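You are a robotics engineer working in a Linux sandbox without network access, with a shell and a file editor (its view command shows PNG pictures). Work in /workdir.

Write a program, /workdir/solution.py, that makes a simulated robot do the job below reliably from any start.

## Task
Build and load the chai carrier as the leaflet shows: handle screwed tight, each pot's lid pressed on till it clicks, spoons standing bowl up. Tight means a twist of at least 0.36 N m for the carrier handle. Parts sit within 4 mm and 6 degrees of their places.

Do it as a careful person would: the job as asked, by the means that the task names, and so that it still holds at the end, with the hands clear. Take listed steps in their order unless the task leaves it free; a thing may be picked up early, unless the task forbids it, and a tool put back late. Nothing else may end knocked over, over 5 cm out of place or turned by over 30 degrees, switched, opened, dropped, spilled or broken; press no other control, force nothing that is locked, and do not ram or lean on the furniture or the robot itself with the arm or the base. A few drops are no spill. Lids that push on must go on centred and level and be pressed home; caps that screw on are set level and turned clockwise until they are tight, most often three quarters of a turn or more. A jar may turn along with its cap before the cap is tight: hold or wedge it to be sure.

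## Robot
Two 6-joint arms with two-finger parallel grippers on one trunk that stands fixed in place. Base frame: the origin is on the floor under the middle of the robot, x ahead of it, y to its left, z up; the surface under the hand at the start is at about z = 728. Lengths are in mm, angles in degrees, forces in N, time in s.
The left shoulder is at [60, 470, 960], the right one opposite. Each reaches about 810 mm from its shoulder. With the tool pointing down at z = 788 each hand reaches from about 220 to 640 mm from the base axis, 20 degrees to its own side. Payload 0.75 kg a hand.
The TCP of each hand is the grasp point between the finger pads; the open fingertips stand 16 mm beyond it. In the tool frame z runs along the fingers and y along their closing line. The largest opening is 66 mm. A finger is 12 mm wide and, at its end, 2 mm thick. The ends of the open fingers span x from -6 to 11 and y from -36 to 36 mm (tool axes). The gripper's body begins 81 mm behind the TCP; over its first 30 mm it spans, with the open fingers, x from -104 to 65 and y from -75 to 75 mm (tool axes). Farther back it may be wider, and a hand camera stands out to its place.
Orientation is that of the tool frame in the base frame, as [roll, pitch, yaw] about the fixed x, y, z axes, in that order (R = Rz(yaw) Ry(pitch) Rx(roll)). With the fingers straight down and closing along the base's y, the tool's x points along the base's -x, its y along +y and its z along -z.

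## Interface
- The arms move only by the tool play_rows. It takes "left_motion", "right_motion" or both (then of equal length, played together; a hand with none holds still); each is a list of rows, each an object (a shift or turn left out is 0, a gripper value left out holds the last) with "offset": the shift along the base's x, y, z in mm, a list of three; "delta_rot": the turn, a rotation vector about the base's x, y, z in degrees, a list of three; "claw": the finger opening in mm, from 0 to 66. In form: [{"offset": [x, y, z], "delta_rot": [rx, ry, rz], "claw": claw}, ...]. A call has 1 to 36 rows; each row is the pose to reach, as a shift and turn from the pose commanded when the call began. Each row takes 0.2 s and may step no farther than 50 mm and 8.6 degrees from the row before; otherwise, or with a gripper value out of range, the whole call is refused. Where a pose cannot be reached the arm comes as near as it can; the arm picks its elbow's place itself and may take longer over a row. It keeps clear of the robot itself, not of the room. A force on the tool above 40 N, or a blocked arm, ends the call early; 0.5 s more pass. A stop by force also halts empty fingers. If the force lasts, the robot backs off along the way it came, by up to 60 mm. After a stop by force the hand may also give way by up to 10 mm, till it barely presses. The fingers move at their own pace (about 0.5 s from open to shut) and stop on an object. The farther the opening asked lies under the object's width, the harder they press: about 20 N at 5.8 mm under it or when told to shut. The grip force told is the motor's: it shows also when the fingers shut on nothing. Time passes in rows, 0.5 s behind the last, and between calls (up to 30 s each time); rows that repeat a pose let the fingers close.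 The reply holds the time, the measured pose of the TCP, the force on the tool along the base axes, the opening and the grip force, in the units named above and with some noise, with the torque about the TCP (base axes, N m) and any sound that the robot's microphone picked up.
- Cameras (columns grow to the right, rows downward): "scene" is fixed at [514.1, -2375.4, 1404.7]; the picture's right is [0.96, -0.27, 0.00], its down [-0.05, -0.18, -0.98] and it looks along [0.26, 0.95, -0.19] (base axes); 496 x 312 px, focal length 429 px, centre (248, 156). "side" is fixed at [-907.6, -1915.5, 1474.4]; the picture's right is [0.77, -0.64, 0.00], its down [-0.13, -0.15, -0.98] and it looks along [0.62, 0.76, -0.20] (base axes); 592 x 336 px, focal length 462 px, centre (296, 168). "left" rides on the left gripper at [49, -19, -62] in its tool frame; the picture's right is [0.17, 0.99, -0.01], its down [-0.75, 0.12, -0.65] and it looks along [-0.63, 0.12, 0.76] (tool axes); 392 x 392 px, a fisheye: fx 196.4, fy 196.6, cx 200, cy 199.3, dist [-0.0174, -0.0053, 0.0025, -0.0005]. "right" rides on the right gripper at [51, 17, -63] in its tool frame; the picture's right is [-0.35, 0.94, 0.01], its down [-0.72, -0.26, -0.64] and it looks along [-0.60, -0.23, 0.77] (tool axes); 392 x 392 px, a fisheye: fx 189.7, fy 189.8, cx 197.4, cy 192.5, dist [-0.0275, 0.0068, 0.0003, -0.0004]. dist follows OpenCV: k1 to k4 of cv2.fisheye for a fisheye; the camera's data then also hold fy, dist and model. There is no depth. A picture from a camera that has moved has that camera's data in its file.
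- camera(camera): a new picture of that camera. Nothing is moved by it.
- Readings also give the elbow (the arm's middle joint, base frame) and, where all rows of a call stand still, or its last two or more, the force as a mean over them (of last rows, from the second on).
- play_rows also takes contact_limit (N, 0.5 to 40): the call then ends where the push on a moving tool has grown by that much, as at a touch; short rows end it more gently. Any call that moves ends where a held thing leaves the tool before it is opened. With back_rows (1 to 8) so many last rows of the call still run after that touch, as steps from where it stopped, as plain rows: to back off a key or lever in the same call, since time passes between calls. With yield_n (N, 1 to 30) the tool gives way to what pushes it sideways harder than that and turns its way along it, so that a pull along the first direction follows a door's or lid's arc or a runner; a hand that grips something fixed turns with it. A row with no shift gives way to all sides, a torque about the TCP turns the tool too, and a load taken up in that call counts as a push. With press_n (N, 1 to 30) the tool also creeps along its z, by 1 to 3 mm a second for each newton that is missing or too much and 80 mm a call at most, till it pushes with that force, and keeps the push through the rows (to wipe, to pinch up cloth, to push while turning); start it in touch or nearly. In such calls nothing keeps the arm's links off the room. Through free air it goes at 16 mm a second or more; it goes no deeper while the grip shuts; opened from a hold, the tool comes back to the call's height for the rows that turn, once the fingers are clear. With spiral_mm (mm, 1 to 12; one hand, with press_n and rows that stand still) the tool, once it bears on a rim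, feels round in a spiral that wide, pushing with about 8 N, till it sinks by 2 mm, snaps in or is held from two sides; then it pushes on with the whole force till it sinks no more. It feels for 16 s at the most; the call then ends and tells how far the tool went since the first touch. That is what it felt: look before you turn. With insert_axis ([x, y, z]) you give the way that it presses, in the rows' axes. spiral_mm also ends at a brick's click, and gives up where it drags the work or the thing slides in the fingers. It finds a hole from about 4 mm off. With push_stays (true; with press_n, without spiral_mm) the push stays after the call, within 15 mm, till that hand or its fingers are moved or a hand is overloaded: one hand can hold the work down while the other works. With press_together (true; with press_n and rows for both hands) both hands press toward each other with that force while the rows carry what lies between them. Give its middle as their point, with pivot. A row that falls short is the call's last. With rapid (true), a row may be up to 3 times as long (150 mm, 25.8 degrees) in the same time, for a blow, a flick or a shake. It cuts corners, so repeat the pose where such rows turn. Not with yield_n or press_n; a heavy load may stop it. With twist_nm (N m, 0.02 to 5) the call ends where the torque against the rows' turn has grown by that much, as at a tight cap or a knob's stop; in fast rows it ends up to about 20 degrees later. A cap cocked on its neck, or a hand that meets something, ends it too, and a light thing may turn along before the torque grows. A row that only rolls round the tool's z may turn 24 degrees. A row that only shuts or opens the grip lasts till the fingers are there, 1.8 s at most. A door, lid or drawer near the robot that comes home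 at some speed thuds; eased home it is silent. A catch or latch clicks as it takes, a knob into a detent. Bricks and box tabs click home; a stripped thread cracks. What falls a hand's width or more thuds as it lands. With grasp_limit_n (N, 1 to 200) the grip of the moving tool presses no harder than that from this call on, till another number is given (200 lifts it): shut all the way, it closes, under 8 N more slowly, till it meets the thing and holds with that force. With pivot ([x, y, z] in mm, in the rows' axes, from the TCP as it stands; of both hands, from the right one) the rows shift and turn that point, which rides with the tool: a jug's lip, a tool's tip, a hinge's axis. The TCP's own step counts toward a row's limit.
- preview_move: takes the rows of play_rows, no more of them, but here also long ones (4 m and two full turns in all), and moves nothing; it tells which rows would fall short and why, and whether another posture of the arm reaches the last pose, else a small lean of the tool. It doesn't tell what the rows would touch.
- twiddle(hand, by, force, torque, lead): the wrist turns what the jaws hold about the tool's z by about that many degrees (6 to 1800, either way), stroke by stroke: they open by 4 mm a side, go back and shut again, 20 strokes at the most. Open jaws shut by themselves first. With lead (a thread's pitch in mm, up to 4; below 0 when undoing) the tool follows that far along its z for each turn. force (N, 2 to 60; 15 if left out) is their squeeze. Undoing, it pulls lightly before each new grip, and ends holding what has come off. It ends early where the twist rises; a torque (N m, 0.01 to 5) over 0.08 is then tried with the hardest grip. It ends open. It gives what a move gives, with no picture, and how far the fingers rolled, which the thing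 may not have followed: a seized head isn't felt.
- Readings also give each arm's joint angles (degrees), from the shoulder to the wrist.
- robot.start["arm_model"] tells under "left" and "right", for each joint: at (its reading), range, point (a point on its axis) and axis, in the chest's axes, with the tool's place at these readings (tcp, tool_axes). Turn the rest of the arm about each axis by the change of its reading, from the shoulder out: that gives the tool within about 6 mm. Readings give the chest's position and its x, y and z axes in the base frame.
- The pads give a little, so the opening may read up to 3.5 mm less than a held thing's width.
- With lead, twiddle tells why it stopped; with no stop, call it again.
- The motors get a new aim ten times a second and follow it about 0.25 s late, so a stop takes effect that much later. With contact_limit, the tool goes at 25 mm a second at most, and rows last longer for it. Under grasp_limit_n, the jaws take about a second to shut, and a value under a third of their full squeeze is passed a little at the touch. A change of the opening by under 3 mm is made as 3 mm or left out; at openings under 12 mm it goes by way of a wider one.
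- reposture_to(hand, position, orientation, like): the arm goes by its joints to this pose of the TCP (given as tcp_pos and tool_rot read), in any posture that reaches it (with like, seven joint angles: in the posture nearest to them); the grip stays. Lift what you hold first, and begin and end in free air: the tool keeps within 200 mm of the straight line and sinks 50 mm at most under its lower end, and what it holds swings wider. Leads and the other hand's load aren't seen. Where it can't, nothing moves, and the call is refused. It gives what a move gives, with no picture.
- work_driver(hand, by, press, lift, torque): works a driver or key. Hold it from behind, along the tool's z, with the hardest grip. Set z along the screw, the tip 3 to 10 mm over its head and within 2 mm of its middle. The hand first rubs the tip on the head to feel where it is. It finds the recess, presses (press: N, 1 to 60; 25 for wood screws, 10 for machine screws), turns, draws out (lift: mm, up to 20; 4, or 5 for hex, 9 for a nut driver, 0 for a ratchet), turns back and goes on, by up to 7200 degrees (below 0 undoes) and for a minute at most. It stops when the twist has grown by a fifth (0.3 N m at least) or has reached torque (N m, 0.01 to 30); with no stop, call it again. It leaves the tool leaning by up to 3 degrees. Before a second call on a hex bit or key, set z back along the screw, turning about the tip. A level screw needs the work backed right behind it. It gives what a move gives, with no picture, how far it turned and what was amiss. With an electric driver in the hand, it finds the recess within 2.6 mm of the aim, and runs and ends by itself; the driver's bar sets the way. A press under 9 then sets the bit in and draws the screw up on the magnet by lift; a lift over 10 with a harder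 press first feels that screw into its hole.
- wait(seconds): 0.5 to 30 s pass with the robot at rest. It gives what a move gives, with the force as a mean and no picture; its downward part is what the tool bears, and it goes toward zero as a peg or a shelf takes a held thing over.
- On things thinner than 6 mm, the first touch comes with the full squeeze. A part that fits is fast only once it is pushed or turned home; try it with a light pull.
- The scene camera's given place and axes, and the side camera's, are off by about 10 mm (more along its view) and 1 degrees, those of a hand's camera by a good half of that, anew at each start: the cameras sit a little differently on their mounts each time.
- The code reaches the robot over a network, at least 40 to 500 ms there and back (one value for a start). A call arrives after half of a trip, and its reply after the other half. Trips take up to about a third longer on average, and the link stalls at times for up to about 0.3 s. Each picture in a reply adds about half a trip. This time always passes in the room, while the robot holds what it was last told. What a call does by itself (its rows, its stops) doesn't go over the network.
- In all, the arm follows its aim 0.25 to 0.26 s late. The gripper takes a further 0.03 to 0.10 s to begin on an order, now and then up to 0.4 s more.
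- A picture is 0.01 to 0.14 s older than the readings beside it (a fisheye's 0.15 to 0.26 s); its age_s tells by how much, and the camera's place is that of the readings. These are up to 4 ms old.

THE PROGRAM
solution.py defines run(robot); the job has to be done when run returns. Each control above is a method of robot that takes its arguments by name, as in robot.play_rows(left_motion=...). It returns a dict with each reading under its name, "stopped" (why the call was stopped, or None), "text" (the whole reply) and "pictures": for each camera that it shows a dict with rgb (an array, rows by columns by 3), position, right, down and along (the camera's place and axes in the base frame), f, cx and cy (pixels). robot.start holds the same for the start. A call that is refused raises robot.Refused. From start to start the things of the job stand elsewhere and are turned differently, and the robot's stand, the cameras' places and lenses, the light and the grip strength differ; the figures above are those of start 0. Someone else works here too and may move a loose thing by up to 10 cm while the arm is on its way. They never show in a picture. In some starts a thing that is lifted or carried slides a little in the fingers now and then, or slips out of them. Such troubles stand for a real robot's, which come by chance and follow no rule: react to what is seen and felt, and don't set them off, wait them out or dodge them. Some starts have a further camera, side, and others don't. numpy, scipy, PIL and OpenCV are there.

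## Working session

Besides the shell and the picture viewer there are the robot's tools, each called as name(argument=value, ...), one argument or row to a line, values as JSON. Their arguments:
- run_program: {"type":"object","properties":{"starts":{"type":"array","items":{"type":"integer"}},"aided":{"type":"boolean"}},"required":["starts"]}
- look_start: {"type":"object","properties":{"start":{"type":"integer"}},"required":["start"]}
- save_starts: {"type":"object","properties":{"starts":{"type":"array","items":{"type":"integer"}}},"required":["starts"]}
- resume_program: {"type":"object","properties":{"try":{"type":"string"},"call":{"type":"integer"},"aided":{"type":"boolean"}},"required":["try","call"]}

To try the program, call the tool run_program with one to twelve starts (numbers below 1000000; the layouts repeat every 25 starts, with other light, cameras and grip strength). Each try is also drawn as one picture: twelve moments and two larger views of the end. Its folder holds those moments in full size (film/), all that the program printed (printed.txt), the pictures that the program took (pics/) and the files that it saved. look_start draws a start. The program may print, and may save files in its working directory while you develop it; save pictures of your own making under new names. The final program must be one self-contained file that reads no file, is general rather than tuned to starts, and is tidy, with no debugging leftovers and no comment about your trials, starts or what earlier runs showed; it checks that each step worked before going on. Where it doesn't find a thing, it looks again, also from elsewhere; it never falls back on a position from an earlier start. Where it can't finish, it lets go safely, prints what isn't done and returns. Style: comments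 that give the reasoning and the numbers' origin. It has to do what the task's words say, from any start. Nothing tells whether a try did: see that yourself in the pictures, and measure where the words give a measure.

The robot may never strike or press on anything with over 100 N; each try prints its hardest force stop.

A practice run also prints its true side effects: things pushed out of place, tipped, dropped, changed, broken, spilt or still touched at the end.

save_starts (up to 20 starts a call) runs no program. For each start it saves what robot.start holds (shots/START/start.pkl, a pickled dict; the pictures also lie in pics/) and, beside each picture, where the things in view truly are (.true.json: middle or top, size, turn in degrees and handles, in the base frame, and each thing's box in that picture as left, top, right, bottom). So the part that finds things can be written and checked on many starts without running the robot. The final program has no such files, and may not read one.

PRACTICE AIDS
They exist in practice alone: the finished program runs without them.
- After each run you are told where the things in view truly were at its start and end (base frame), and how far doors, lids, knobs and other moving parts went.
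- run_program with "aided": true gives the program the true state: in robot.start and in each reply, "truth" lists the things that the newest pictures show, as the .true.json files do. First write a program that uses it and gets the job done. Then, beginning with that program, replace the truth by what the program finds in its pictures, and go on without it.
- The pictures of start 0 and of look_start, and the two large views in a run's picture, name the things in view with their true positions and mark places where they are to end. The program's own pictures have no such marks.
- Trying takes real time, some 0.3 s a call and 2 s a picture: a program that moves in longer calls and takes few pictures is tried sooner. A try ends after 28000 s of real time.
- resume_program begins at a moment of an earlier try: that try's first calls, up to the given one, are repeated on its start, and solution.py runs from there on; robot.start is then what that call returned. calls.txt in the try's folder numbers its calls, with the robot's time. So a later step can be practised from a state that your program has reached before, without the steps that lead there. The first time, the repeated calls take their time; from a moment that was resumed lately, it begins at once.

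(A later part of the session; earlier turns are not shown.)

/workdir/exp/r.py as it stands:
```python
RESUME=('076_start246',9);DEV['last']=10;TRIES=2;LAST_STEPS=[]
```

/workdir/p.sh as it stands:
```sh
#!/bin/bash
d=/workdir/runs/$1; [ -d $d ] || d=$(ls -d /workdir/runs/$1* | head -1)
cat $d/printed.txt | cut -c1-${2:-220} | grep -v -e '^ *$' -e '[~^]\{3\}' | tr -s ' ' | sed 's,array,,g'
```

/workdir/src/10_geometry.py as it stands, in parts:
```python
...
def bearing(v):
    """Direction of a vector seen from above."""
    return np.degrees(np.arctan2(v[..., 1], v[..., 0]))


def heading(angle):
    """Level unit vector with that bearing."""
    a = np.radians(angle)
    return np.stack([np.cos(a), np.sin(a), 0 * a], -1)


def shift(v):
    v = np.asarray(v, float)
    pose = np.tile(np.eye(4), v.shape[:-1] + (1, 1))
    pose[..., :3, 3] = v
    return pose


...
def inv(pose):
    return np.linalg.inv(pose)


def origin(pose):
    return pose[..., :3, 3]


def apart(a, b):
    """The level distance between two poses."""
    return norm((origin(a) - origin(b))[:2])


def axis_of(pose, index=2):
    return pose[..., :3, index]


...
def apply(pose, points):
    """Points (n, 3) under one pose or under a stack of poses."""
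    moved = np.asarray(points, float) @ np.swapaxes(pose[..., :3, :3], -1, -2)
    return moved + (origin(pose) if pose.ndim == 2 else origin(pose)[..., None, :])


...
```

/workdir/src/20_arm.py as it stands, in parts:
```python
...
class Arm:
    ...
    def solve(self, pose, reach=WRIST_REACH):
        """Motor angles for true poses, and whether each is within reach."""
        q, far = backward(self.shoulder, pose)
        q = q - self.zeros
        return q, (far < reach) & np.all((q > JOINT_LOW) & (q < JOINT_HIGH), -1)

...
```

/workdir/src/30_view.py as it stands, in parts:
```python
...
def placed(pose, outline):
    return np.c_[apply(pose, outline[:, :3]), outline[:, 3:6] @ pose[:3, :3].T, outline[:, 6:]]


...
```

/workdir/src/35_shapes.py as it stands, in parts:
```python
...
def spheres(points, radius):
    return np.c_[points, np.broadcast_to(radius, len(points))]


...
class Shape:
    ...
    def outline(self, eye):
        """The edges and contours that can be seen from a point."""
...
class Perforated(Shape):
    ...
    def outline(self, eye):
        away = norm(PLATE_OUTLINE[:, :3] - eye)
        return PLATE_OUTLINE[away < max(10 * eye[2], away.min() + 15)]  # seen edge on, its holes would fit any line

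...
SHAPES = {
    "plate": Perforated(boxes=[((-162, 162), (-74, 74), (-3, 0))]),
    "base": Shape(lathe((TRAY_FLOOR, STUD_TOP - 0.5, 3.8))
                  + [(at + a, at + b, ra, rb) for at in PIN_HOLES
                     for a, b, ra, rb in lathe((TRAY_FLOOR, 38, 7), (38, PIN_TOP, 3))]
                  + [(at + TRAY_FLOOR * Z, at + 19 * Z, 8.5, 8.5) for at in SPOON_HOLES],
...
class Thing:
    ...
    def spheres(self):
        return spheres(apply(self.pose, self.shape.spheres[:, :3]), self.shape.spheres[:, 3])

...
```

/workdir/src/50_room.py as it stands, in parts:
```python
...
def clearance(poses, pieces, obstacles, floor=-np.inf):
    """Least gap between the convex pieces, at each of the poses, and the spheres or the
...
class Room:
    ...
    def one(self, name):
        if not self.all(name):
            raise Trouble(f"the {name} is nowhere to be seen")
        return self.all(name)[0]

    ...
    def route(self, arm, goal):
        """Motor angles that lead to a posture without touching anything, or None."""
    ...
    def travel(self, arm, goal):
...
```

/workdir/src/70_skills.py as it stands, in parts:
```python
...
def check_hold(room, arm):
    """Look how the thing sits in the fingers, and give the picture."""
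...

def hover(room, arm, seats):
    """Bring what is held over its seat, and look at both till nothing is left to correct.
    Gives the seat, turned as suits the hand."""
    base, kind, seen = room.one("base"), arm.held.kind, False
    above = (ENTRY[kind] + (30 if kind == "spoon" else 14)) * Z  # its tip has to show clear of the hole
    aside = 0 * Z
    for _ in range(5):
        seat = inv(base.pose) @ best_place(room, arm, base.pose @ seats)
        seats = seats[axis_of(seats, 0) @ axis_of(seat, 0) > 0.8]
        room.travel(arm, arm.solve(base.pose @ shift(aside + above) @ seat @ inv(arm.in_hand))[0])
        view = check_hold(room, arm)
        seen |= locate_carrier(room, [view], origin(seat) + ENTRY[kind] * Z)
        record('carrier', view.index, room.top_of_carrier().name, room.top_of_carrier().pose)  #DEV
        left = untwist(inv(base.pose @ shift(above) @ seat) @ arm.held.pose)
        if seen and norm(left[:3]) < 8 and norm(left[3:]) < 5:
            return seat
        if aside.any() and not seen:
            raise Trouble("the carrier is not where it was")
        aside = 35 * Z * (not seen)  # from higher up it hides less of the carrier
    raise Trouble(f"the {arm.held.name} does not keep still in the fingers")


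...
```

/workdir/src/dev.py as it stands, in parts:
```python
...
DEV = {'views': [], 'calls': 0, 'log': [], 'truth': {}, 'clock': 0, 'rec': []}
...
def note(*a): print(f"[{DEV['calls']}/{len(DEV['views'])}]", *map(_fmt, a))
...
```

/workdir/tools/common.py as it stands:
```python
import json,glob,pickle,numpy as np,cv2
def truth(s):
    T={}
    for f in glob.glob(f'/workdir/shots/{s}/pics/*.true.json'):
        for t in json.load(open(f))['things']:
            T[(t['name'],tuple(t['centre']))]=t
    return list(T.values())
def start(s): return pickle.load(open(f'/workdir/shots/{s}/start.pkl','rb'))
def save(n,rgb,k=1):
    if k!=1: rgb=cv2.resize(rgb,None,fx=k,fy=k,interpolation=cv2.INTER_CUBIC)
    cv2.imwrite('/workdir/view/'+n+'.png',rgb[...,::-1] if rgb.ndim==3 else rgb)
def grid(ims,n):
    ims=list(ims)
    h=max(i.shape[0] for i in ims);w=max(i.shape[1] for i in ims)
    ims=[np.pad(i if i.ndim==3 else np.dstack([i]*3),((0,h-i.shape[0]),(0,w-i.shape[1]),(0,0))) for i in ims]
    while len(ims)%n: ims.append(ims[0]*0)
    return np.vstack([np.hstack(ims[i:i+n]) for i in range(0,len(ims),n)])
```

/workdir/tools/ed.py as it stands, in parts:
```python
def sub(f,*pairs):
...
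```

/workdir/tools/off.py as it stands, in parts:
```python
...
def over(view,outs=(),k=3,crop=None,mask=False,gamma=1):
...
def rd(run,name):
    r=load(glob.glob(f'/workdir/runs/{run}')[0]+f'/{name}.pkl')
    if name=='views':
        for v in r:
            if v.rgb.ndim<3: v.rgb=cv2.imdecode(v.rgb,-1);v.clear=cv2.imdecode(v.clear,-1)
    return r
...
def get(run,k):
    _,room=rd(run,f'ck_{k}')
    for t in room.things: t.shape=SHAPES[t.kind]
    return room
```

View /workdir/view/a.png

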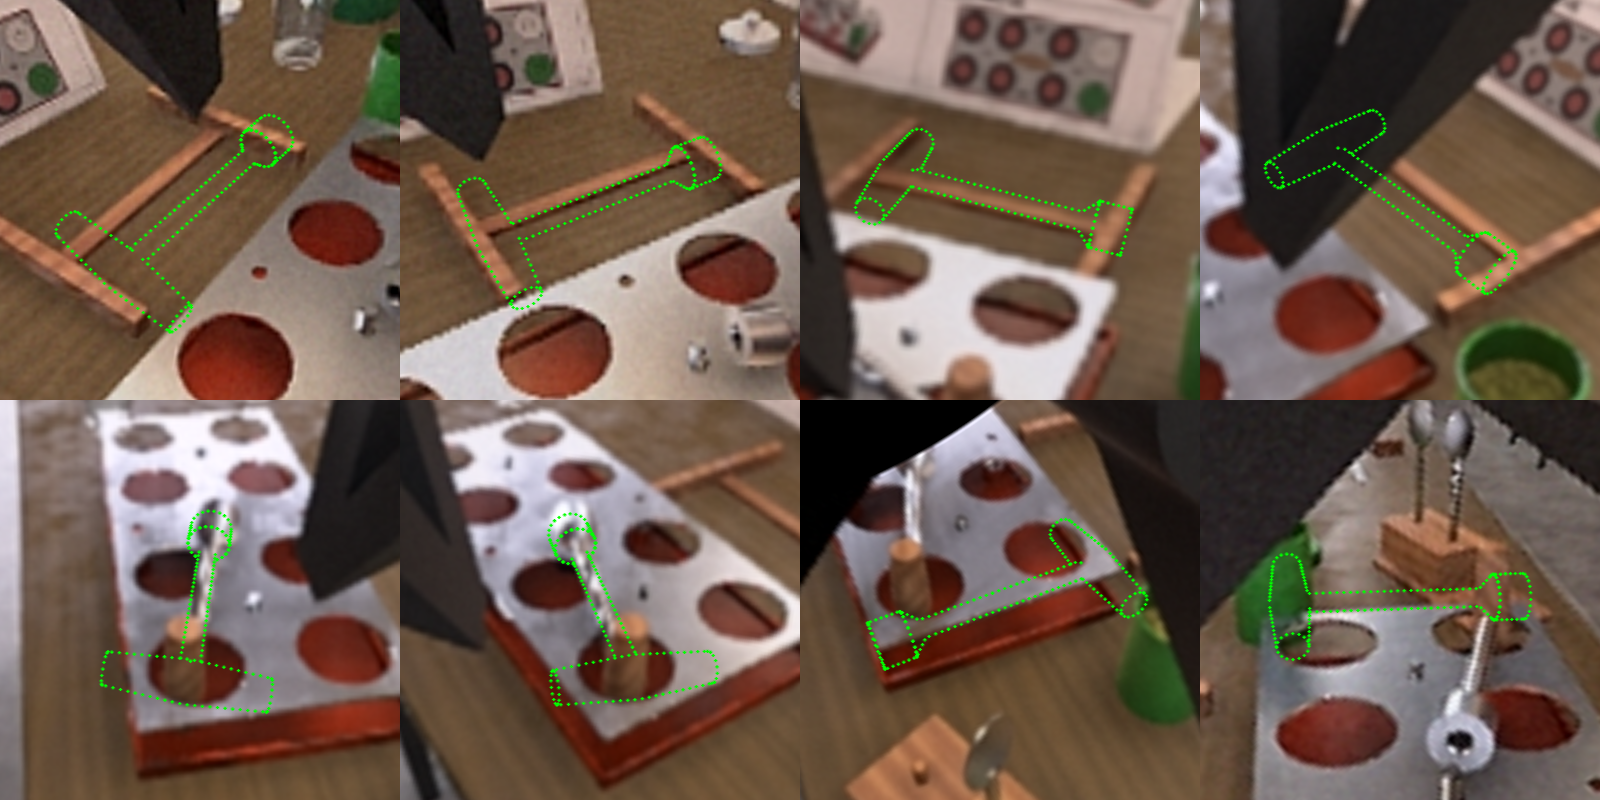

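```bash
cd /workdir && ./p.sh 078_start1000 150 | sed -n '/CHECKPOINT 16/,/CHECKPOINT 17/p' | cut -c1-130 | head -90
```

```text
[760/128] CHECKPOINT 16 clock 1281.3
[761/128] PLAN spoon right True 1.02 20.45 20.0 [-1.1 0. 87.3] [307.8 18.7 743. ]
[764/129] seen spoon 1.41 [-0.2 0. -0. 0.1 -0.3 -1.2]
[766/129] at [-0.3 0.8 0.1 -0.2 -0. 0.1]
[767/129] width 4.4 [-0.2 0.8 0.2 -0.2 -0.1 0.1]
[769/130] hold spoon 0.93 82 [-0.2 -0.1 -0. 0. -0.8 -0.1] 4.4
[772/131] hold spoon 0.87 84 [ 0.8 0.9 -0. 4. -3.1 -3.8] 4.9
[772/131] carrier 0.94 283 [ 0.8 -0.3 0.5 -0. 0.1 0.1]
[774/132] hold spoon 0.86 83 [ 0.9 0.3 0. 2.3 -1.9 -2.5] 5.5
[774/132] carrier 0.91 274 [ 0. -0. 0.4 -0.1 0.1 -0. ]
[776/133] hold spoon 0.8 83 [ 0. -0.2 -0. 0. 0.1 0.9] 5.5
[776/133] carrier 0.91 277 [-5.2 -0.9 0.5 -0.1 0.2 -0.7]
[779/134] hold spoon 0.86 83 [-0. 0.3 -0.1 0.1 0.3 -1.7] 5.5
[779/134] carrier 0.93 272 [-0.4 0. 0.6 -0.1 0.2 0. ]
[781/135] hold spoon 0.88 83 [-0. -0.3 -0.1 0. -0.2 1.9] 5.5
[781/135] carrier 0.92 276 [-4.9 -0.8 0.8 -0. 0.1 -0.6]
Trouble with the near spoon in its hole: the spoon does not keep still in the fingers.
[781/135] TROUBLE Trouble at insert>hover
[784/136] hold spoon 0.89 78 [ 0.7 -1.6 -0.2 -6. -3.7 8.2] 4.8
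[786/136] near [1.2 1.1 5.1] [10.5 5.4 -3.1]
[788/136] over [-0.3 -0.2 2.9]
[789/136] enter None [ 2.6 0.7 -0.6] [ 1.1 -0.1 22. ]
[789/136] put [ 2.6 0.7 29.4]
[792/137] hold spoon 0.84 77 [ 1.4 -0.1 0.3 0. -3. 2.8] 4.8
[794/137] near [0.9 0.5 3.5] [1.9 0.1 3.1]
[796/137] over [ 0.1 -0.4 3.3]
[797/137] enter None [ 2.5 0.4 -1. ] [ 2.9 1.1 19. ]
[797/137] put [ 2.5 0.4 29. ]
[800/138] hold spoon 0.73 43 [-0.8 -0. 0.2 -0.1 4.5 1.5] 4.8
[802/138] near [ 1. -0.1 3.8] [-6. -2.2 -0.5]
[803/138] over [-0.3 0.4 3.6]
[804/138] enter None [ 2.5 1.6 -0.7] [ 1.3 -0.8 19.7]
[804/138] put [ 2.5 1.6 29.3]
[807/139] hold spoon 0.9 74 [ 0.9 -0.1 -0.1 -0. -7.5 -1.4] 4.8
[809/139] near [0.8 0.2 3.9] [11.3 5.5 -2.4]
[810/139] over [-0.1 -0. 4.4]
[811/139] enter None [ 1.8 1.3 -0.7] [ 0. -0.8 20.1]
[811/139] put [ 1.8 1.3 29.3]
[814/140] hold spoon 0.79 42 [-1. 0.1 0.5 -0.1 5.9 1.1] 4.8
[816/140] near [1.1 0.1 3.7] [2.1 2.1 4.8]
[817/140] over [-0. -0.5 2.7]
[818/140] enter None [ 3.9 -0.1 -0.8] [ 0.2 -0.5 16.8]
[818/140] put [ 3.9 -0.1 29.2]
[821/141] hold spoon 0.87 73 [ 1.6 0.1 -0.2 0.1 -9.8 -2.5] 4.8
[823/141] near [0.2 0.5 3.2] [ 3.6 -0.6 5.6]
[823/141] over [0.2 0.5 3.2]
[824/141] enter None [ 3.4 1.3 -1.1] [ 2.2 0.4 17.6]
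[824/141] put [ 3.4 1.3 28.9]
[827/142] hold spoon 0.84 73 [ 0.4 -0.2 -0.4 0.2 -2.5 6.2] 4.8
[828/142] near [ 0.2 -0.1 4.4] [3.8 0.5 5.1]
[828/142] over [ 0.2 -0.1 4.4]
[829/142] enter None [ 3.2 2.2 -0.3] [ 1.9 -1. 19. ]
[829/142] put [ 3.2 2.2 29.7]
[832/143] hold spoon 0.89 70 [-0. -0.4 -0.3 0. -2.6 4. ] 4.8
[834/143] near [-0.2 -0. 2.8] [-0.8 -0.5 1.1]
[834/143] over [-0.2 -0. 2.8]
[835/143] enter None [ 0.2 0.8 -6.7] [1.6 1.7 5.7]
[837/143] put [ 2.8 1.1 -0.3]
[840/144] seen spoon 0.84 [ 0.6 -1.1 -0. 1.5 0.7 2.3]
[840/144] CLEARING Trouble('the spoon is not where it should be') set_aside>put_down>look_closely
While clearing the right hand: the spoon is not where it should be.
[846/145] carrier 0.9 286 [-0.2 -0.4 0.7 0.1 -0.1 -0.1]
[853/148] looked again []
[854/148] PLAN spoon right True 1.19 20.12 20.0 [ 1.1 -0. 87.3] [306.2 28.8 742.8]
[857/149] seen spoon 1.31 [-0.1 -0.2 0. 0.1 -0. -0. ]
[860/149] at [-0.6 0.7 -1. -0.3 -0.3 -0.1]
[861/149] width 4.6 [-1.2 0.1 -0.5 -0.3 -0.1 0.2]
[863/150] hold spoon 0.86 81 [-0.2 -0.2 -0. 0. -0.7 -0.2] 4.4
[866/151] hold spoon 0.82 81 [ 0.1 -0.3 0.2 -0. -0.2 1.2] 4.4
[866/151] carrier 0.93 273 [ 0. 0.7 0.7 -0.1 0.1 0.1]
[867/151] near [-0. -0.1 3.5] [0.4 5. 5. ]
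[867/151] over [-0. -0.1 3.5]
[868/151] enter None [ 2.1 0.9 -1.4] [1.6 6.1 9.8]
[868/151] down False [ 2.1 0.9 25.6] None
[871/152] hold spoon 0.74 83 [ 0.2 -0.2 0.2 0. 1.3 -0. ] 4.4
[871/152] carrier 0.93 274 [ 0.1 0.1 0.4 -0.1 0.1 -0. ]
[872/152] near [0.3 0.3 3.1] [2. 6. 4.1]
[872/152] over [0.3 0.3 3.1]
[873/152] enter None [ 0.5 0.3 -6. ] [2. 3.8 4. ]
[875/152] down True [0.4 0.1 0.6] None
[878/153] carrier 0.94 224 [-0.2 0.2 0.7 -0.1 0.1 -0.1]
[878/153] INSPECT spoon 1.56 1.66 0.54 [ 1.1 -0.4 -1.4] 0.75 None
[878/153] spoon shows 1.47
[878/153] CHECKPOINT 17 clock 1461.7
```

```bash
cd /workdir && ./p.sh 078_start1010 150 | sed -n '/CHECKPOINT 12/,/CHECKPOINT 13/p' | grep -v "near\|over\|enter [1-4]\.[5-8]" | cut -c1-130 | head -90
```

```text
[663/110] CHECKPOINT 12 clock 1174.4
[666/110] PLAN green pot right True 0.44 0.04 0.0 [ 2.5 0.4 62. ] [348.5 -42. 731.9]
[668/111] seen green pot 2.42 [ 0.3 0.2 0.9 -0. 0. -0. ]
[671/111] at [-0.4 0.2 1.3 -0.2 0.1 0.3]
[672/111] width 48.4 [-0.2 0.8 1.3 0. 0.1 0.4]
[673/111] robot says {'stopped': 'stopped in row 7 (right hand): the held thing left the tool; the commanded pose is now the measu
Trouble with the green pot in its hole: the green pot has slipped out of the fingers.
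[673/111] TROUBLE Trouble at insert>fetch>pick>move>_devfollow>follow>play
[680/112] carrier 0.93 277 [-0.5 -0.2 0.9 0. 0.1 0.1]
[698/118] hollow 0.7 0.69
[698/118] hollow 0.38 1.13
[698/118] hollow 0.63 0.17
[698/118] MOUTH 3 2.23 0.27 -0.14 [-0.1 1. 0. ]
[698/118] looked again []
[699/118] PLAN green pot right False 9.22 11.54 11.65 [-0.4 2.2 35.7] [512.6 -71.9 751.4]
[702/119] seen green pot 2.5 [-0.1 -0.7 -0.8 0. 0. -0.2]
[705/119] at [-0.5 -0.4 -1.6 -0.1 -0.1 -0.2]
[706/119] width 46.8 [-0.9 -0.1 -0.6 -0.3 -0.1 -0.2]
[708/120] hold green pot 0.89 103 [-1.6 0. 0.1 -0. 0. -0. ] 46.8
[711/121] hold green pot 0.92 101 [-0. 0.1 -0.3 -0. 0. -0. ] 46.8
[713/121] put [1.8 1.9 1.3]
[716/122] seen green pot 2.29 [-1.6 -0.5 -0. 0.3 0.1 0.5]
[717/122] PLAN green pot right True 2.49 55.87 35.0 [ 0.6 3.1 60.2] [348.4 -41.6 731.3]
[719/123] seen green pot 2.35 [ 0.9 2.7 -0.8 -0.5 -0.1 -0.8]
[721/123] at [ 0.5 -0.3 0.1 -0. 0.2 -0.2]
[722/123] width 47.6 [ 0.4 -1.6 0.8 0.3 0.2 0.1]
[724/124] hold green pot 0.85 94 [ 2.2 -0. -2.7 0.3 9.1 0.1] 47.6
[727/125] hold green pot 0.87 91 [ 0.1 0.3 -0.4 -0. 0. -0. ] 47.6
[727/125] carrier 0.82 145 [ 0.4 -0.1 1.1 0. 0. -0.1]
[729/125] enter 1.0 [0.9 1.4 0.1] [-4.3 -5.7 9.6]
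[734/125] enter None [-1.6 1.6 -0.9] [12. 14.4 -0.7]
[734/125] down False [-1.6 1.6 36.1] None
[737/126] hold green pot 0.86 91 [-0.1 -0.3 -0.4 0.4 1.7 0.2] 47.6
[737/126] carrier 0.86 145 [0. 0.3 1.2 0. 0. 0. ]
[743/126] enter 1.0 [-1.4 1.6 -0.8] [4.3 2.5 9.9]
[748/126] enter None [-2.8 0.9 -0.6] [12.1 14.8 0.1]
[748/126] down False [-2.8 0.9 36.4] None
[751/127] hold green pot 0.87 85 [-0.2 0.8 -0. -0.6 1. -0.2] 47.6
[751/127] carrier 0.85 140 [ 0.1 0.1 1.2 -0. 0. 0. ]
[756/127] enter 1.0 [-1.5 1.9 0.4] [ 2.2 -0.1 12.2]
[761/127] enter None [-1.7 0.6 0.6] [11.8 14.9 -0.3]
[761/127] down False [-1.7 0.6 37.6] None
[764/128] hold green pot 0.85 85 [ 2.2 0.4 -2.4 0.4 0.6 0.2] 47.2
[764/128] carrier 0.85 138 [ 0.1 0.1 0.9 0.1 -0.1 0. ]
[766/128] enter 1.0 [-0.1 1.8 1.4] [-2.8 -4.1 11.8]
[771/128] enter None [-2.7 1.9 0.5] [11.7 15.4 -0.5]
[771/128] down False [-2.7 1.9 37.5] None
[774/129] hold green pot 0.84 85 [-0.2 0.5 0.6 -0.4 0.7 -0.1] 47.2
[774/129] carrier 0.86 138 [ 0.1 -0. 1. 0.1 0. 0. ]
[777/129] enter 1.0 [ 0.3 3.2 -0. ] [ 5.3 5.9 10.7]
[782/129] enter None [-2.1 3.8 -0.4] [11.4 16.8 0.1]
[782/129] down False [-2.1 3.8 36.6] None
[785/130] hold green pot 0.85 84 [ 0.6 0.6 -0.6 -0.8 0.8 -0.3] 47.2
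[785/130] carrier 0.85 134 [0.1 0.2 1.1 0. 0. 0. ]
[789/130] enter 1.0 [-1.2 2.5 0.1] [ 2.6 3.6 12.2]
[794/130] enter None [-1.9 1.3 -0.2] [10.6 15.1 -0.1]
[794/130] down False [-1.9 1.3 36.8] None
[797/131] hold green pot 0.83 87 [0.5 0.2 1. 0.2 1. 0.1] 47.2
[797/131] carrier 0.87 131 [ 0.2 -0.2 1.3 -0. -0. 0. ]
[800/131] enter 1.0 [-0.3 3.9 -1.1] [1.7 1.4 7.8]
[805/131] enter None [-1.6 3.3 -1.4] [12.7 15.3 -0.1]
[805/131] down False [-1.6 3.3 35.6] None
[808/132] hold green pot 0.8 88 [0.2 0.3 0.3 0. 0. 0. ] 47.2
[808/132] carrier 0.83 114 [-0. 0.5 1. -0. -0. 0. ]
[812/132] enter 1.0 [1.4 1.4 0.7] [1.8 2.6 8.3]
[817/132] enter None [-1.2 2.4 0.1] [14.4 17. -1. ]
[817/132] down False [-1.2 2.4 37.1] None
Trouble with the green pot in its hole: the green pot does not go into its place.
[818/132] TROUBLE Trouble at insert
[821/133] hold green pot 0.71 86 [-1.8 0.5 -1.3 -0. -4.4 0. ] 47.2
[823/133] put [3.9 0.9 4. ]
[826/134] seen green pot 0.54 [ 1.3 -4.8 0. -0. 0. -0. ]
[826/134] CLEARING Trouble('the green pot is not where it should be') set_aside>put_down>look_closely
While clearing the right hand: the green pot is not where it should be.
[831/135] carrier 0.93 274 [-0.3 -0.4 0.9 0. 0.1 0.1]
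[873/155] looked again []
[875/155] PLAN green pot right True 0.55 0.04 0.0 [-0.4 2.5 62. ] [349.3 -42.2 731.4]
[877/156] seen green pot 2.17 [-0.1 0.8 0.7 0. 0. 0. ]
[879/156] at [ 0.3 -0.6 1.2 0.1 0.3 0.1]
[880/156] width 47.8 [ 0.3 -0.3 1.7 -0. 0.3 -0. ]
[882/157] hold green pot 0.86 89 [ 0.3 -0.1 -0.4 -0.3 -0.7 -0. ] 47.8
[884/158] hold green pot 0.92 88 [-0.3 -0.1 -0.1 -0. 0. -0. ] 47.2
[884/158] carrier 0.81 166 [ 0.5 0.1 0.7 -0. 0.1 -0.2]
[886/158] enter 1.0 [-0.4 1.1 -6.7] [-0.2 0.5 2.7]
[889/158] down True [0.5 0.3 1.5] None
[892/159] carrier 0.69 238 [-0.3 -0.1 0.8 -0. 0.2 -0. ]
[892/159] INSPECT green pot 1.98 1.97 0.75 [ 1.8 -0.7 -1.5] 3.64 None
[892/159] CHECKPOINT 13 clock 1653.5
```

```bash
cd /workdir/tools && cat > x.py <<'E'
from off import *
run='078_start1000'
V=rd(run,'views');R=rd(run,'rec');room=get(run,16);base=room.one('base');h=room.one('handle')
print(origin(base.pose),bearing(axis_of(base.pose,0)),bearing(axis_of(h.pose,0)))
H={r[3][0]:r[3][2] for r in R if r[0]=='hold'};C={r[3][0]:r[3][2] for r in R if r[0]=='carrier'}
ims=[]
for k in (129,130,131,132,133,134):
    v=V[k];o=[placed(H[k],SHAPES['spoon'].outline(apply(inv(H[k]),v.eye)))]
    if k in C:
        P=C[k]@inv(room.one('plate').seat)@h.seat;o.append(placed(P,h.shape.outline(apply(inv(P),v.eye))))
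        print(k,origin(v.tool),axis_of(v.tool),axis_of(v.tool,0),origin(P))
    ims.append(over(v,o,k=1.35))
save('a',grid(ims,3))
for c,name,kw,r in rd(run,'log'):
    if 768<=c<=783 and 'right_tcp_pos' in r: print(c,name,len(kw.get('right_motion',[])),r['right_tcp_pos'],r['right_gripper_width'],r['right_wrist_force'],r['right_torque'])
E
python3 x.py
```

```text
[365.65  14.21 728.97] -94.39101870221994 -3.360888350518646
130 [306.95  15.15 887.27] [ 0.32 -0.03 -0.95] [-0.94  0.08 -0.32] [365.34  13.51 769.63]
131 [309.38  12.98 888.36] [ 0.29  0.04 -0.96] [-0.95  0.14 -0.28] [365.3   13.47 769.53]
132 [311.15  13.84 888.73] [ 0.26  0.09 -0.96] [-0.95  0.17 -0.24] [364.7   18.06 769.65]
133 [311.37  15.96 889.1 ] [ 0.26  0.08 -0.96] [-0.95  0.18 -0.24] [364.75  18.48 769.75]
134 [310.37  18.31 888.76] [ 0.26  0.09 -0.96] [-0.95  0.21 -0.24] [364.32  22.8  769.9 ]
768 play_rows 6 [302.4, -309.3, 869.9] 4.4 [-1.0, -2.0, -10.3] [0.25, -0.17, 0.2]
770 play_rows 20 [322.6, -26.4, 910.6] 4.4 [-5.6, -16.3, -2.3] [0.28, -0.17, 0.14]
771 play_rows 4 [311.0, 8.0, 888.8] 4.9 [-5.9, -17.3, 0.5] [-0.22, -0.02, -0.01]
773 play_rows 4 [313.4, 5.7, 889.6] 5.5 [7.0, 14.6, 0.8] [-0.78, 0.07, -0.07]
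775 play_rows 4 [315.1, 6.7, 889.5] 5.5 [7.2, 14.3, 1.1] [-0.72, 0.02, -0.02]
777 play_rows 4 [315.0, 8.7, 890.1] 5.5 [-7.0, -25.0, 4.5] [-0.3, 0.11, 0.03]
778 reposture_to 0 [315.0, 8.7, 890.1] 5.5 [-7.2, -24.5, 4.9] [-0.29, 0.09, 0.04]
780 play_rows 4 [314.4, 11.1, 889.2] 5.5 [1.8, -0.3, 10.0] [-0.6, 0.13, 0.0]
782 play_rows 20 [350.8, -165.7, 933.0] 4.8 [9.9, 10.8, -0.7] [0.07, -0.17, -0.01]
783 play_rows 20 [301.4, -306.8, 872.7] 4.8 [1.2, 3.2, 5.1] [-0.21, 0.24, 0.05]
```

View /workdir/view/a.png

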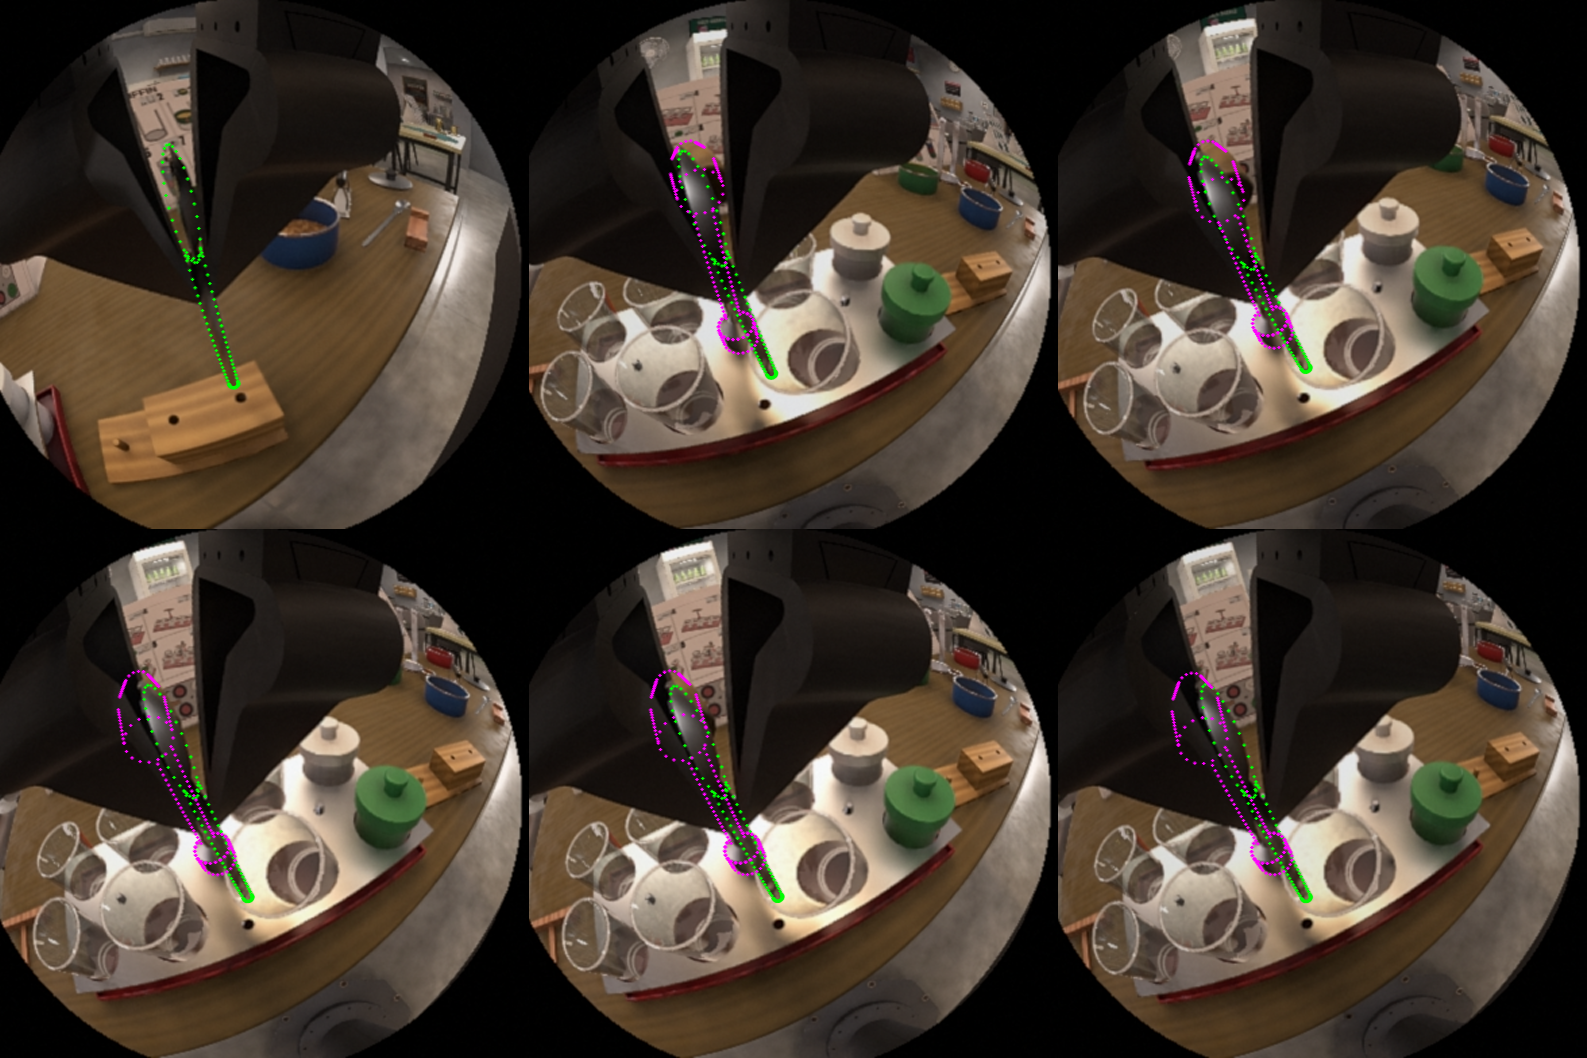

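```bash
cd /workdir && sed -n 125,236p src/50_room.py; sed -n 76,190p src/60_plan.py
```

```text
        end_gaps = clearance(ends, pieces, obstacles, self.floor)
        if end_gaps[1] < -3:
            return None
        # Should these sag on a long way, their far edges drop by up to 80 and 40 mm.
        far = arm.held and np.abs(goal - arm.q).max() > 25
        wanted_rise = {"plate": 160, "rest": 100}.get(arm.held.kind, 0) if far else 0

        def lack(path):
            """How much of its safe distance a path lacks at the worst; 1 is a touch."""
            path = np.array(path)
            poses = arm.true_pose(np.vstack([path, (path[1:] + path[:-1]) / 2]))
            if np.abs(np.diff(path, axis=0)).max(initial=0) > 31 or self.spills(arm, poses):
                return np.inf
            # 22 mm allows for sag and cut corners; near the ends, what they leave will do.
            away = cdist(origin(poses), origin(ends))
            need = np.minimum(22, (np.minimum(end_gaps - 2, 10) + 0.12 * np.maximum(away - 40, 0)).min(1))
            # Away from the ends, stay over the glasses too: one may have been moved.
            aside = cdist(origin(poses)[:, :2], origin(ends)[:, :2]).min(1)
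            floor = np.maximum(self.floor, self.table + 80 * (aside > 80))
            return max(0, ((need - clearance(poses, pieces, obstacles, floor)) / np.maximum(need, 5)).max())

        def exits(q, steps):
            """The best way out to each height."""
            legs = [[q] + leg for step in steps
                    for leg in [arm.straight(shift(step) @ arm.true_pose(q), q, 12)] if leg]
            legs = [leg for leg in legs if lack(leg) < 0.6] or [[q]]
            return [min((leg + self.raised(arm, leg[-1], rise) for leg in legs), key=lack) for rise in RISES]

        # A detour leads in a wider arc round the shoulder, or by the arm's parking place.
        direct = self.sweep(arm, arm.q, goal)
        middle = arm.true_pose(direct[len(direct) // 2])
        wide, ok = arm.solve(shift(np.outer((70, 130), Z) + 70 * heading(arm.outward(origin(middle)))) @ middle)
        best = (0.6, None)
        for steps, *via in ([SIDESTEPS[:1]], [SIDESTEPS], *[[SIDESTEPS, q] for q in (self.home(arm), *wide[ok])]):
            if not via:
                lasts = exits(goal, steps)
                pairs = [(first, last[::-1], min(up, down)) for up, first in zip(RISES, exits(arm.q, steps))
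                         for down, last in zip(RISES, lasts)]
            for path, last, rise in sorted(pairs, key=lambda pair: len(pair[0] + pair[1])):
                for q in via + last[:1]:
                    path = path + self.sweep(arm, path[-1], q)
                path = path + last[1:]
                best = min(best, (max(lack(path), (wanted_rise - rise) / 300), path[1:]), key=lambda pair: pair[0])
                if best[0] < 0.1:
                    return best[1]
        note('tight route', best[0])  #DEV
        return best[1]

    def spills(self, arm, poses):
        return arm.held and arm.held.kind in KEPT_LEVEL and \
            lean(poses @ arm.in_hand).max() > lean(arm.pose @ arm.in_hand) + 12

    def sweep(self, arm, start, goal):
        """Evenly from one posture to another, with what is held kept level if it has to be."""
        count = int(np.max(np.abs(goal - start) / [3.5, 3.5, 4.5, 7, 6, 7])) + 1
        path = np.linspace(start, goal, count + 1)[1:]
        if arm.held and arm.held.kind in KEPT_LEVEL and not arm.held.toppled:
            ups = np.linspace(*axis_of(arm.true_pose(np.array([start, goal])) @ arm.in_hand), count + 1)[1:]
            for q, up in zip(path, unit(ups)):
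                wrist = arm.true_pose(q) @ shift(-HAND * Z)
                righting = np.degrees(np.cross(axis_of(wrist @ arm.in_hand), up)) @ wrist[:3, :3]
                upright, ok = arm.solve(wrist @ twist(np.r_[0, 0, 0, righting]) @ shift(HAND * Z))
                if ok:
                    q[:] = upright
        return list(path)

    def travel(self, arm, goal):
        path = self.route(arm, goal)
        if path is None:
            self.failed.append(arm.true_pose(goal))
            raise Trouble(f"no free way for the {arm.side} arm")
        arm.extra_trail *= 0.7
        stopped = arm.follow(path)
        if stopped:
            raise Trouble(f"the {arm.side} arm was stopped on its way: {stopped}")
        miss = untwist(inv(arm.true_pose(goal)) @ arm.pose)
        arm.command_known &= norm(miss[:3]) < 6 and norm(miss[3:]) < 1  # what friction can explain
        arm.fix_command()
        if norm(origin(arm.pose) - origin(arm.true_pose(goal))) > 14:
            raise Trouble(f"the {arm.side} arm is held up at {origin(arm.pose).round()}")

    def is_parked(self, arm):
        return norm(origin(arm.pose) - origin(arm.true_pose(self.home(arm)))) < 30

    def park(self, arm):
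        if not self.is_parked(arm):
            self.travel(arm, self.home(arm))

    def look_at(self, arm, point, swing=0, tilt=5, away=210):
        """Take a picture of a spot, from about `away` with the least tilt that the arm can
        reach; steeper if the deck would hide it. Gives it in a list, empty if there is no way."""
        if arm not in self.arms:
            return []
        if not arm.partner.held:
            self.park(arm.partner)
        for more in (0, 50, 100):
            tilts = np.r_[tilt:62:4.0, tilt - 4:-25:-4.0]
            q, ok = arm.solve(aimed(point, arm.outward(point) + swing, tilts)
                              @ shift(np.outer(away + more + tilts, [0.08, 0, -1])))
            in_sight = ok & past_deck(origin(arm.true_pose(q) @ arm.mount), point - 40 * X)
            for goal in q[in_sight if in_sight.any() else ok][:4:3]:
                pose, pieces = arm.true_pose(goal[None]), finger_pieces(arm.width) + hand_pieces(arm)
                obstacles = np.vstack([self.obstacles(), self.body_of(arm.partner) + [0, 0, 0, 18]])
                if clearance(pose, pieces, obstacles, self.floor) > 12 and self.route(arm, goal) is not None:
                    try:
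                        self.travel(arm, goal)
                    except Trouble as trouble:  # a picture from where it has got to may do as well
                        print(f"On the way to look: {trouble}.")
                    return [arm.look()]
        return []


ROUND = ("glass", "pot", "lid", "sleeve")
BACK = 48.0  # the hand comes and goes along its fingers from this far off
# How far a thing is lifted to come free, or lowered to go home: the depth of its seat and more.
STROKE = {"glass": 52, "pot": 52, "lid": 25, "sleeve": 66, "spoon": 48, "handle": 30, "plate": 36, "rest": 30}


def rate(room, arm, thing, grips, places, obstacles):
    """The cost of every grip (last axis) on a thing at each of several poses; infinite
    where the hand cannot get there, or cannot come and go freely."""
    stroke = STROKE[thing.kind] * (grips is not BOWL_GRIPS)
    reserve = min(room.reserve, 0) if arm.held is thing else room.reserve
    poses = places[:, None] @ grips.poses
    stops = np.array([poses, poses @ shift(-BACK / 2 * Z), poses @ shift(-BACK * Z),
                      *[shift(stroke * part * Z) @ poses for part in (1 / 3, 2 / 3, 1)]])
    q, far = backward(arm.shoulder, stops)
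    # Room to the limits for later corrections, roughly in millimetres at the fingers.
    spare = np.minimum(q - arm.zeros - JOINT_LOW, JOINT_HIGH + arm.zeros - q) * [4, 4, 2, 0.6, 0.6, 0.6]
    spare = np.minimum(spare.min(-1), WRIST_REACH - far).min(0)
    body = hand_pieces(arm)
    ok = (spare > max(reserve, 0)) & (np.abs(q - q[0]).max((0, -1)) < 35) & (clearance(grips.poses, body, thing.shape.spheres) > reserve)
    gap = np.full(ok.shape, reserve - 2.0)
    gap[ok] = clearance(stops[:, ok].reshape(-1, 4, 4), body, obstacles, room.table).reshape(len(stops), -1).min(0) - 4
    floor = room.table - 30 * (thing.kind == "rest")  # on its low bars, the tips are meant to come that near
    for opening in np.unique(grips.openings):
        some = (gap > reserve - 2) & (grips.openings == opening)
        closing = zip(finger_pieces(opening), finger_pieces(grips.widths[grips.openings == opening].min()))
        fingers = clearance(stops[:, some].reshape(-1, 4, 4), list(map(np.vstack, closing)), obstacles, floor)
        gap[some] = np.minimum(gap[some], fingers.reshape(len(stops), -1).min(0))
    cost = 1.5 * np.exp(-gap / 5) + np.exp(-np.abs(spare) / 8) + (q[0, ..., 3] / 110)**2 + (q[0, ..., 5] / 300)**2
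    cost += 0.7 * np.exp(-np.abs(WRIST_REACH - far[0]) / 20)  # a stretched arm is less steady
    if thing.kind == "rest":  # it comes down some millimetres off, and has to be taken again from there
        around = clearance(places, thing.shape.pieces, obstacles)[:, None]
        cost += 4 * np.exp(-around / 8) + 3 * np.exp(-gap / 8)
    if thing.kind == "handle":  # the plate has to show under its foot, and the picture ends 59 degrees out
        sight = unit(origin(inv(grips.poses @ arm.mount) @ shift(-25 * Z)))
        cost += np.clip((np.degrees(np.arccos(sight[:, 2])) - 59) / 8, 0, 1.5)
        socket = apply(inv(grips.poses), ring(9 * Z, 13, 12)[:, :3]).reshape(-1, 3)  # nor may the fingers hide that
        hidden = behind(map(faces_of, finger_pieces(9, FINGER_SEEN)), socket, origin(arm.mount), 0)
        cost += hidden.reshape(-1, 12).mean(1)**3
    for pose in room.failed:  # what has gone wrong once is tried another way
        cost += np.exp(-norm(origin(poses) - origin(pose)) / 60 - norm(norm(poses[..., :3, :3] - pose[:3, :3])) / 0.6)
    return np.where(gap > reserve - 2, cost, np.inf)


def free_spots(room, thing, obstacles, least_gap=10, way=0):
    """Poses in which a thing can be put down for a while, as usual (way 0) or on its side (1).
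    Only the ground between the parts as first seen is known to be bare table."""
    if thing.stands_in_hole:  # it is just turned where it stands
        return thing.pose @ ANY_TURN[1:18:2]
    if thing.kind == "spoon" and not way:
        holes = room.one("block").pose @ shift(BLOCK_HOLES)
        return np.vstack([hole @ ANY_TURN[:18] for hole in holes
                          if not any(norm(origin(spoon.pose) - origin(hole)) < 10 for spoon in room.all("spoon"))])
    pose, _, period = RESTS[thing.kind][-way]
    pose = shift(-apply(pose, thing.shape.middle) * [1, 1, 0]) @ pose
    axes = shift(room.centre) @ turn(2, bearing(axis_of(room.one("base").pose, 0)))
    x, y, yaw = combos(range(-400, 480, 16), range(-96, 330, 16), np.arange(0, period or 1, period / 12 or 1))
    poses = axes @ shift(np.c_[x, y, 0 * x]) @ turn(2, yaw) @ pose
    beyond = (apply(poses, thing.shape.corners)[..., :2] @ room.ground[:, :2].T).max(1) + room.ground[:, 2]
    gap = np.minimum(clearance(poses, thing.shape.pieces, obstacles), 20 - beyond.max(1))
    spacing = np.clip(np.sqrt(np.sum(gap > least_gap)), 8, 40) * (2 if period == 360 else 1)  # a few hundred at most
    found = []
    while gap.max() > least_gap:
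        best = gap.argmax()
        found.append(poses[best])
        gap[(yaw == yaw[best]) & (np.hypot(x - x[best], y - y[best]) < spacing)] = 0
    if thing.kind == "sleeve" and not way:  # small enough to stand between the holes of the ring plate
        found += list(room.one("plate").pose @ shift(box([0], (29, -29), [0])))
    return np.reshape(found, (-1, 4, 4))


class Plan:
    """The cheapest way for one of the arms to take a thing to one of the targets. Where no
    single grip serves well, it leads to a spot where another grip or arm can take over.
    `later` are the obstacles at the time of placing, if they differ from those now."""
    EXTRA_MOVE = 2.5

    def __init__(self, room, thing, targets, arms=None, later=None, relay=False, grips=None):
        arms, grips = arms or room.arms, grips or (TOPPLED_GRIPS if thing.toppled else GRIPS)[thing.kind]
        alike = ANY_TURN if thing.kind in ROUND else HALF_TURN
        if thing.seat is not None or thing.kind == "rest":  # these are not to be turned end for end unasked
            alike = alike[:1]
        now = room.obstacles([thing])

        def costs(places, grips=grips, obstacles=now):  # by place, then by arm and grip
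            rates = [rate(room, arm, thing, grips, places.reshape(-1, 4, 4), obstacles) + grips.costs / 2 for arm in arms]
            return np.hstack(rates).reshape(*places.shape[:-2], -1)

        taking = costs(thing.pose @ alike)
        self.thing, self.arm, self.cost, self.final = thing, arms[0], np.inf, True
        self.can_take, self.by_tips = taking.min() < np.inf, grips is TIP_GRIPS
        if not (self.can_take and len(targets)):
            return
        placing = costs(targets, grips.ends, now if later is None else later)
        self.cost = (taking.min(0) + placing.min(0)).min()
        if relay and self.cost > 2 * self.EXTRA_MOVE:
            spots = np.vstack([free_spots(room, thing, now, way=way) for way in range(1 + thing.toppled)])
            spots = spots[:, None] @ alike[::2 if thing.kind in ROUND else 1]
            if len(spots):
                passing = np.array([costs(spot) for spot in spots])
                best = passing.min(1)
                onward = (best + placing.min(0)).min(1) + self.EXTRA_MOVE
                onward = np.minimum(onward, ((best[:, None] + best).min(2) + onward).min(1) + self.EXTRA_MOVE)
                total = (best + taking.min(0)).min(1) + onward
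                if total.min() < self.cost:
                    self.cost, self.final = total.min(), False
                    targets, placing = spots[total.argmin()], passing[total.argmin()]
        choice = (taking.min(0) + placing.min(0)).argmin()
        side, i = divmod(choice, len(grips.poses))
        turned = alike[taking[:, choice].argmin()]
        self.grip, self.target = turned @ grips.poses[i], targets[placing[:, choice].argmin()] @ inv(turned)
        self.end_grip = turned @ grips.ends.poses[i]
        self.arm, self.width, self.opening = arms[side], grips.widths[i], grips.openings[i]
```

```bash
cd /workdir/tools && cat > e.py <<'E'
from ed import *
sub('70_skills.py',
'''        room.travel(arm, arm.solve(base.pose @ shift(aside + above) @ seat @ inv(arm.in_hand))[0])
        view = check_hold(room, arm)
''','''        over = base.pose @ shift(aside + above) @ seat
        if kind == "spoon":
            skirt_bar(room, arm, over)
        room.travel(arm, arm.solve(over @ inv(arm.in_hand))[0])
        view = check_hold(room, arm)
''',
'''def hover(room, arm, seats):''','''def skirt_bar(room, arm, over):
    """Where the handle's bar points at a spoon's hole, it leaves the bowl only 6 mm. The spoon
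    is then brought to the outside first, so that it does not catch on the bar in passing."""
    if apart(arm.pose @ arm.in_hand, over) > 60 and clearance(over[None], arm.held.shape.pieces, room.one("handle").spheres()) < 12:
        outward = heading(bearing(origin(over) - room.one("base").middle))
        q, ok = arm.solve(shift(16 * outward) @ over @ inv(arm.in_hand))
        if ok and room.route(arm, q) is not None:
            note('SKIRT')  #DEV
            room.travel(arm, q)


def hover(room, arm, seats):''')
E
python3 e.py; cd ..; grep -n -A4 "^def apart\|^def heading" src/10_geometry.py; ./p.sh 078_start1000 | grep "CHECKPOINT 15"; echo "RESUME=('078_start1000',15);DEV['last']=17;TRIES=2;LAST_STEPS=[]" > exp/r.py; ./build.sh exp/r.py
```

```text
45:def heading(angle):
46-    """Level unit vector with that bearing."""
47-    a = np.radians(angle)
48-    return np.stack([np.cos(a), np.sin(a), 0 * a], -1)
49-
--
88:def apart(a, b):
89-    """The level distance between two poses."""
90-    return norm((origin(a) - origin(b))[:2])
91-
92-
[740/124] CHECKPOINT 15 clock 1240.6
```

resume_program(
  try="078_start1000",
  call=740,
  aided=true,
)

```text
start 1000: the program ran to its end; ended at 1324 s after 45 calls; force stops 0; side effects: none; picture: runs/079_start1000/film.png
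truly, at the start (base frame, mm): carrier base middle [554.0, 19.0, 757.0], turned -101.0 degrees; spacer sleeve middle [410.0, -347.0, 746.0], turned -123.0 degrees; ring plate middle [339.0, 1.0, 747.0], turned 92.0 degrees; cutting glass middle [497.0, -400.0, 772.0], turned -138.0 degrees; cutting glass middle [292.0, 387.0, 772.0], turned -138.0 degrees; cutting glass middle [403.0, 269.0, 772.0], turned 19.0 degrees; cutting glass middle [507.0, 334.0, 772.0], turned -68.0 degrees; cutting glass middle [764.0, 327.0, 772.0], turned -46.0 degrees; cutting glass middle [758.0, -216.0, 772.0], turned 13.0 degrees; white sugar pot middle [330.0, 253.0, 764.0], turned 76.0 degrees; green fennel pot middle [559.0, 260.0, 764.0], turned -41.0 degrees; stirring spoon middle [315.0, -263.0, 795.0], turned 116.0 degrees; stirring spoon middle [301.0, -306.0, 795.0], turned 159.0 degrees; carrier handle middle [530.0, -258.0, 741.0], turned 180.0 degrees; white pot lid middle [653.0, -245.0, 743.0], turned -159.0 degrees; green pot lid middle [425.0, -264.0, 743.0], turned -17.0 degrees
truly, at the end (base frame, mm): carrier base middle [366.0, 8.0, 757.0], turned -95.0 degrees; spacer sleeve middle [366.0, 9.0, 751.0], turned 14.0 degrees; ring plate middle [366.0, 9.0, 769.0], turned -95.0 degrees; cutting glass middle [399.0, -43.0, 777.0], turned 17.0 degrees; cutting glass middle [332.0, 63.0, 777.0], turned 27.0 degrees; cutting glass middle [321.0, -38.0, 777.0], turned -46.0 degrees; cutting glass middle [410.0, 55.0, 777.0], turned 78.0 degrees; cutting glass middle [416.0, 133.0, 777.0], turned -150.0 degrees; cutting glass middle [338.0, 140.0, 777.0], turned 49.0 degrees; white sugar pot middle [395.0, -122.0, 769.0], turned 129.0 degrees; green fennel pot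 middle [315.0, -115.0, 769.0], turned -141.0 degrees; stirring spoon middle [422.0, 7.0, 794.0], turned -65.0 degrees; stirring spoon middle [311.0, 15.0, 794.0], turned 176.0 degrees; carrier handle middle [366.0, 8.0, 842.0], turned -180.0 degrees; white pot lid middle [395.0, -122.0, 809.0], turned 176.0 degrees; green pot lid middle [315.0, -115.0, 809.0], turned -10.0 degrees
```

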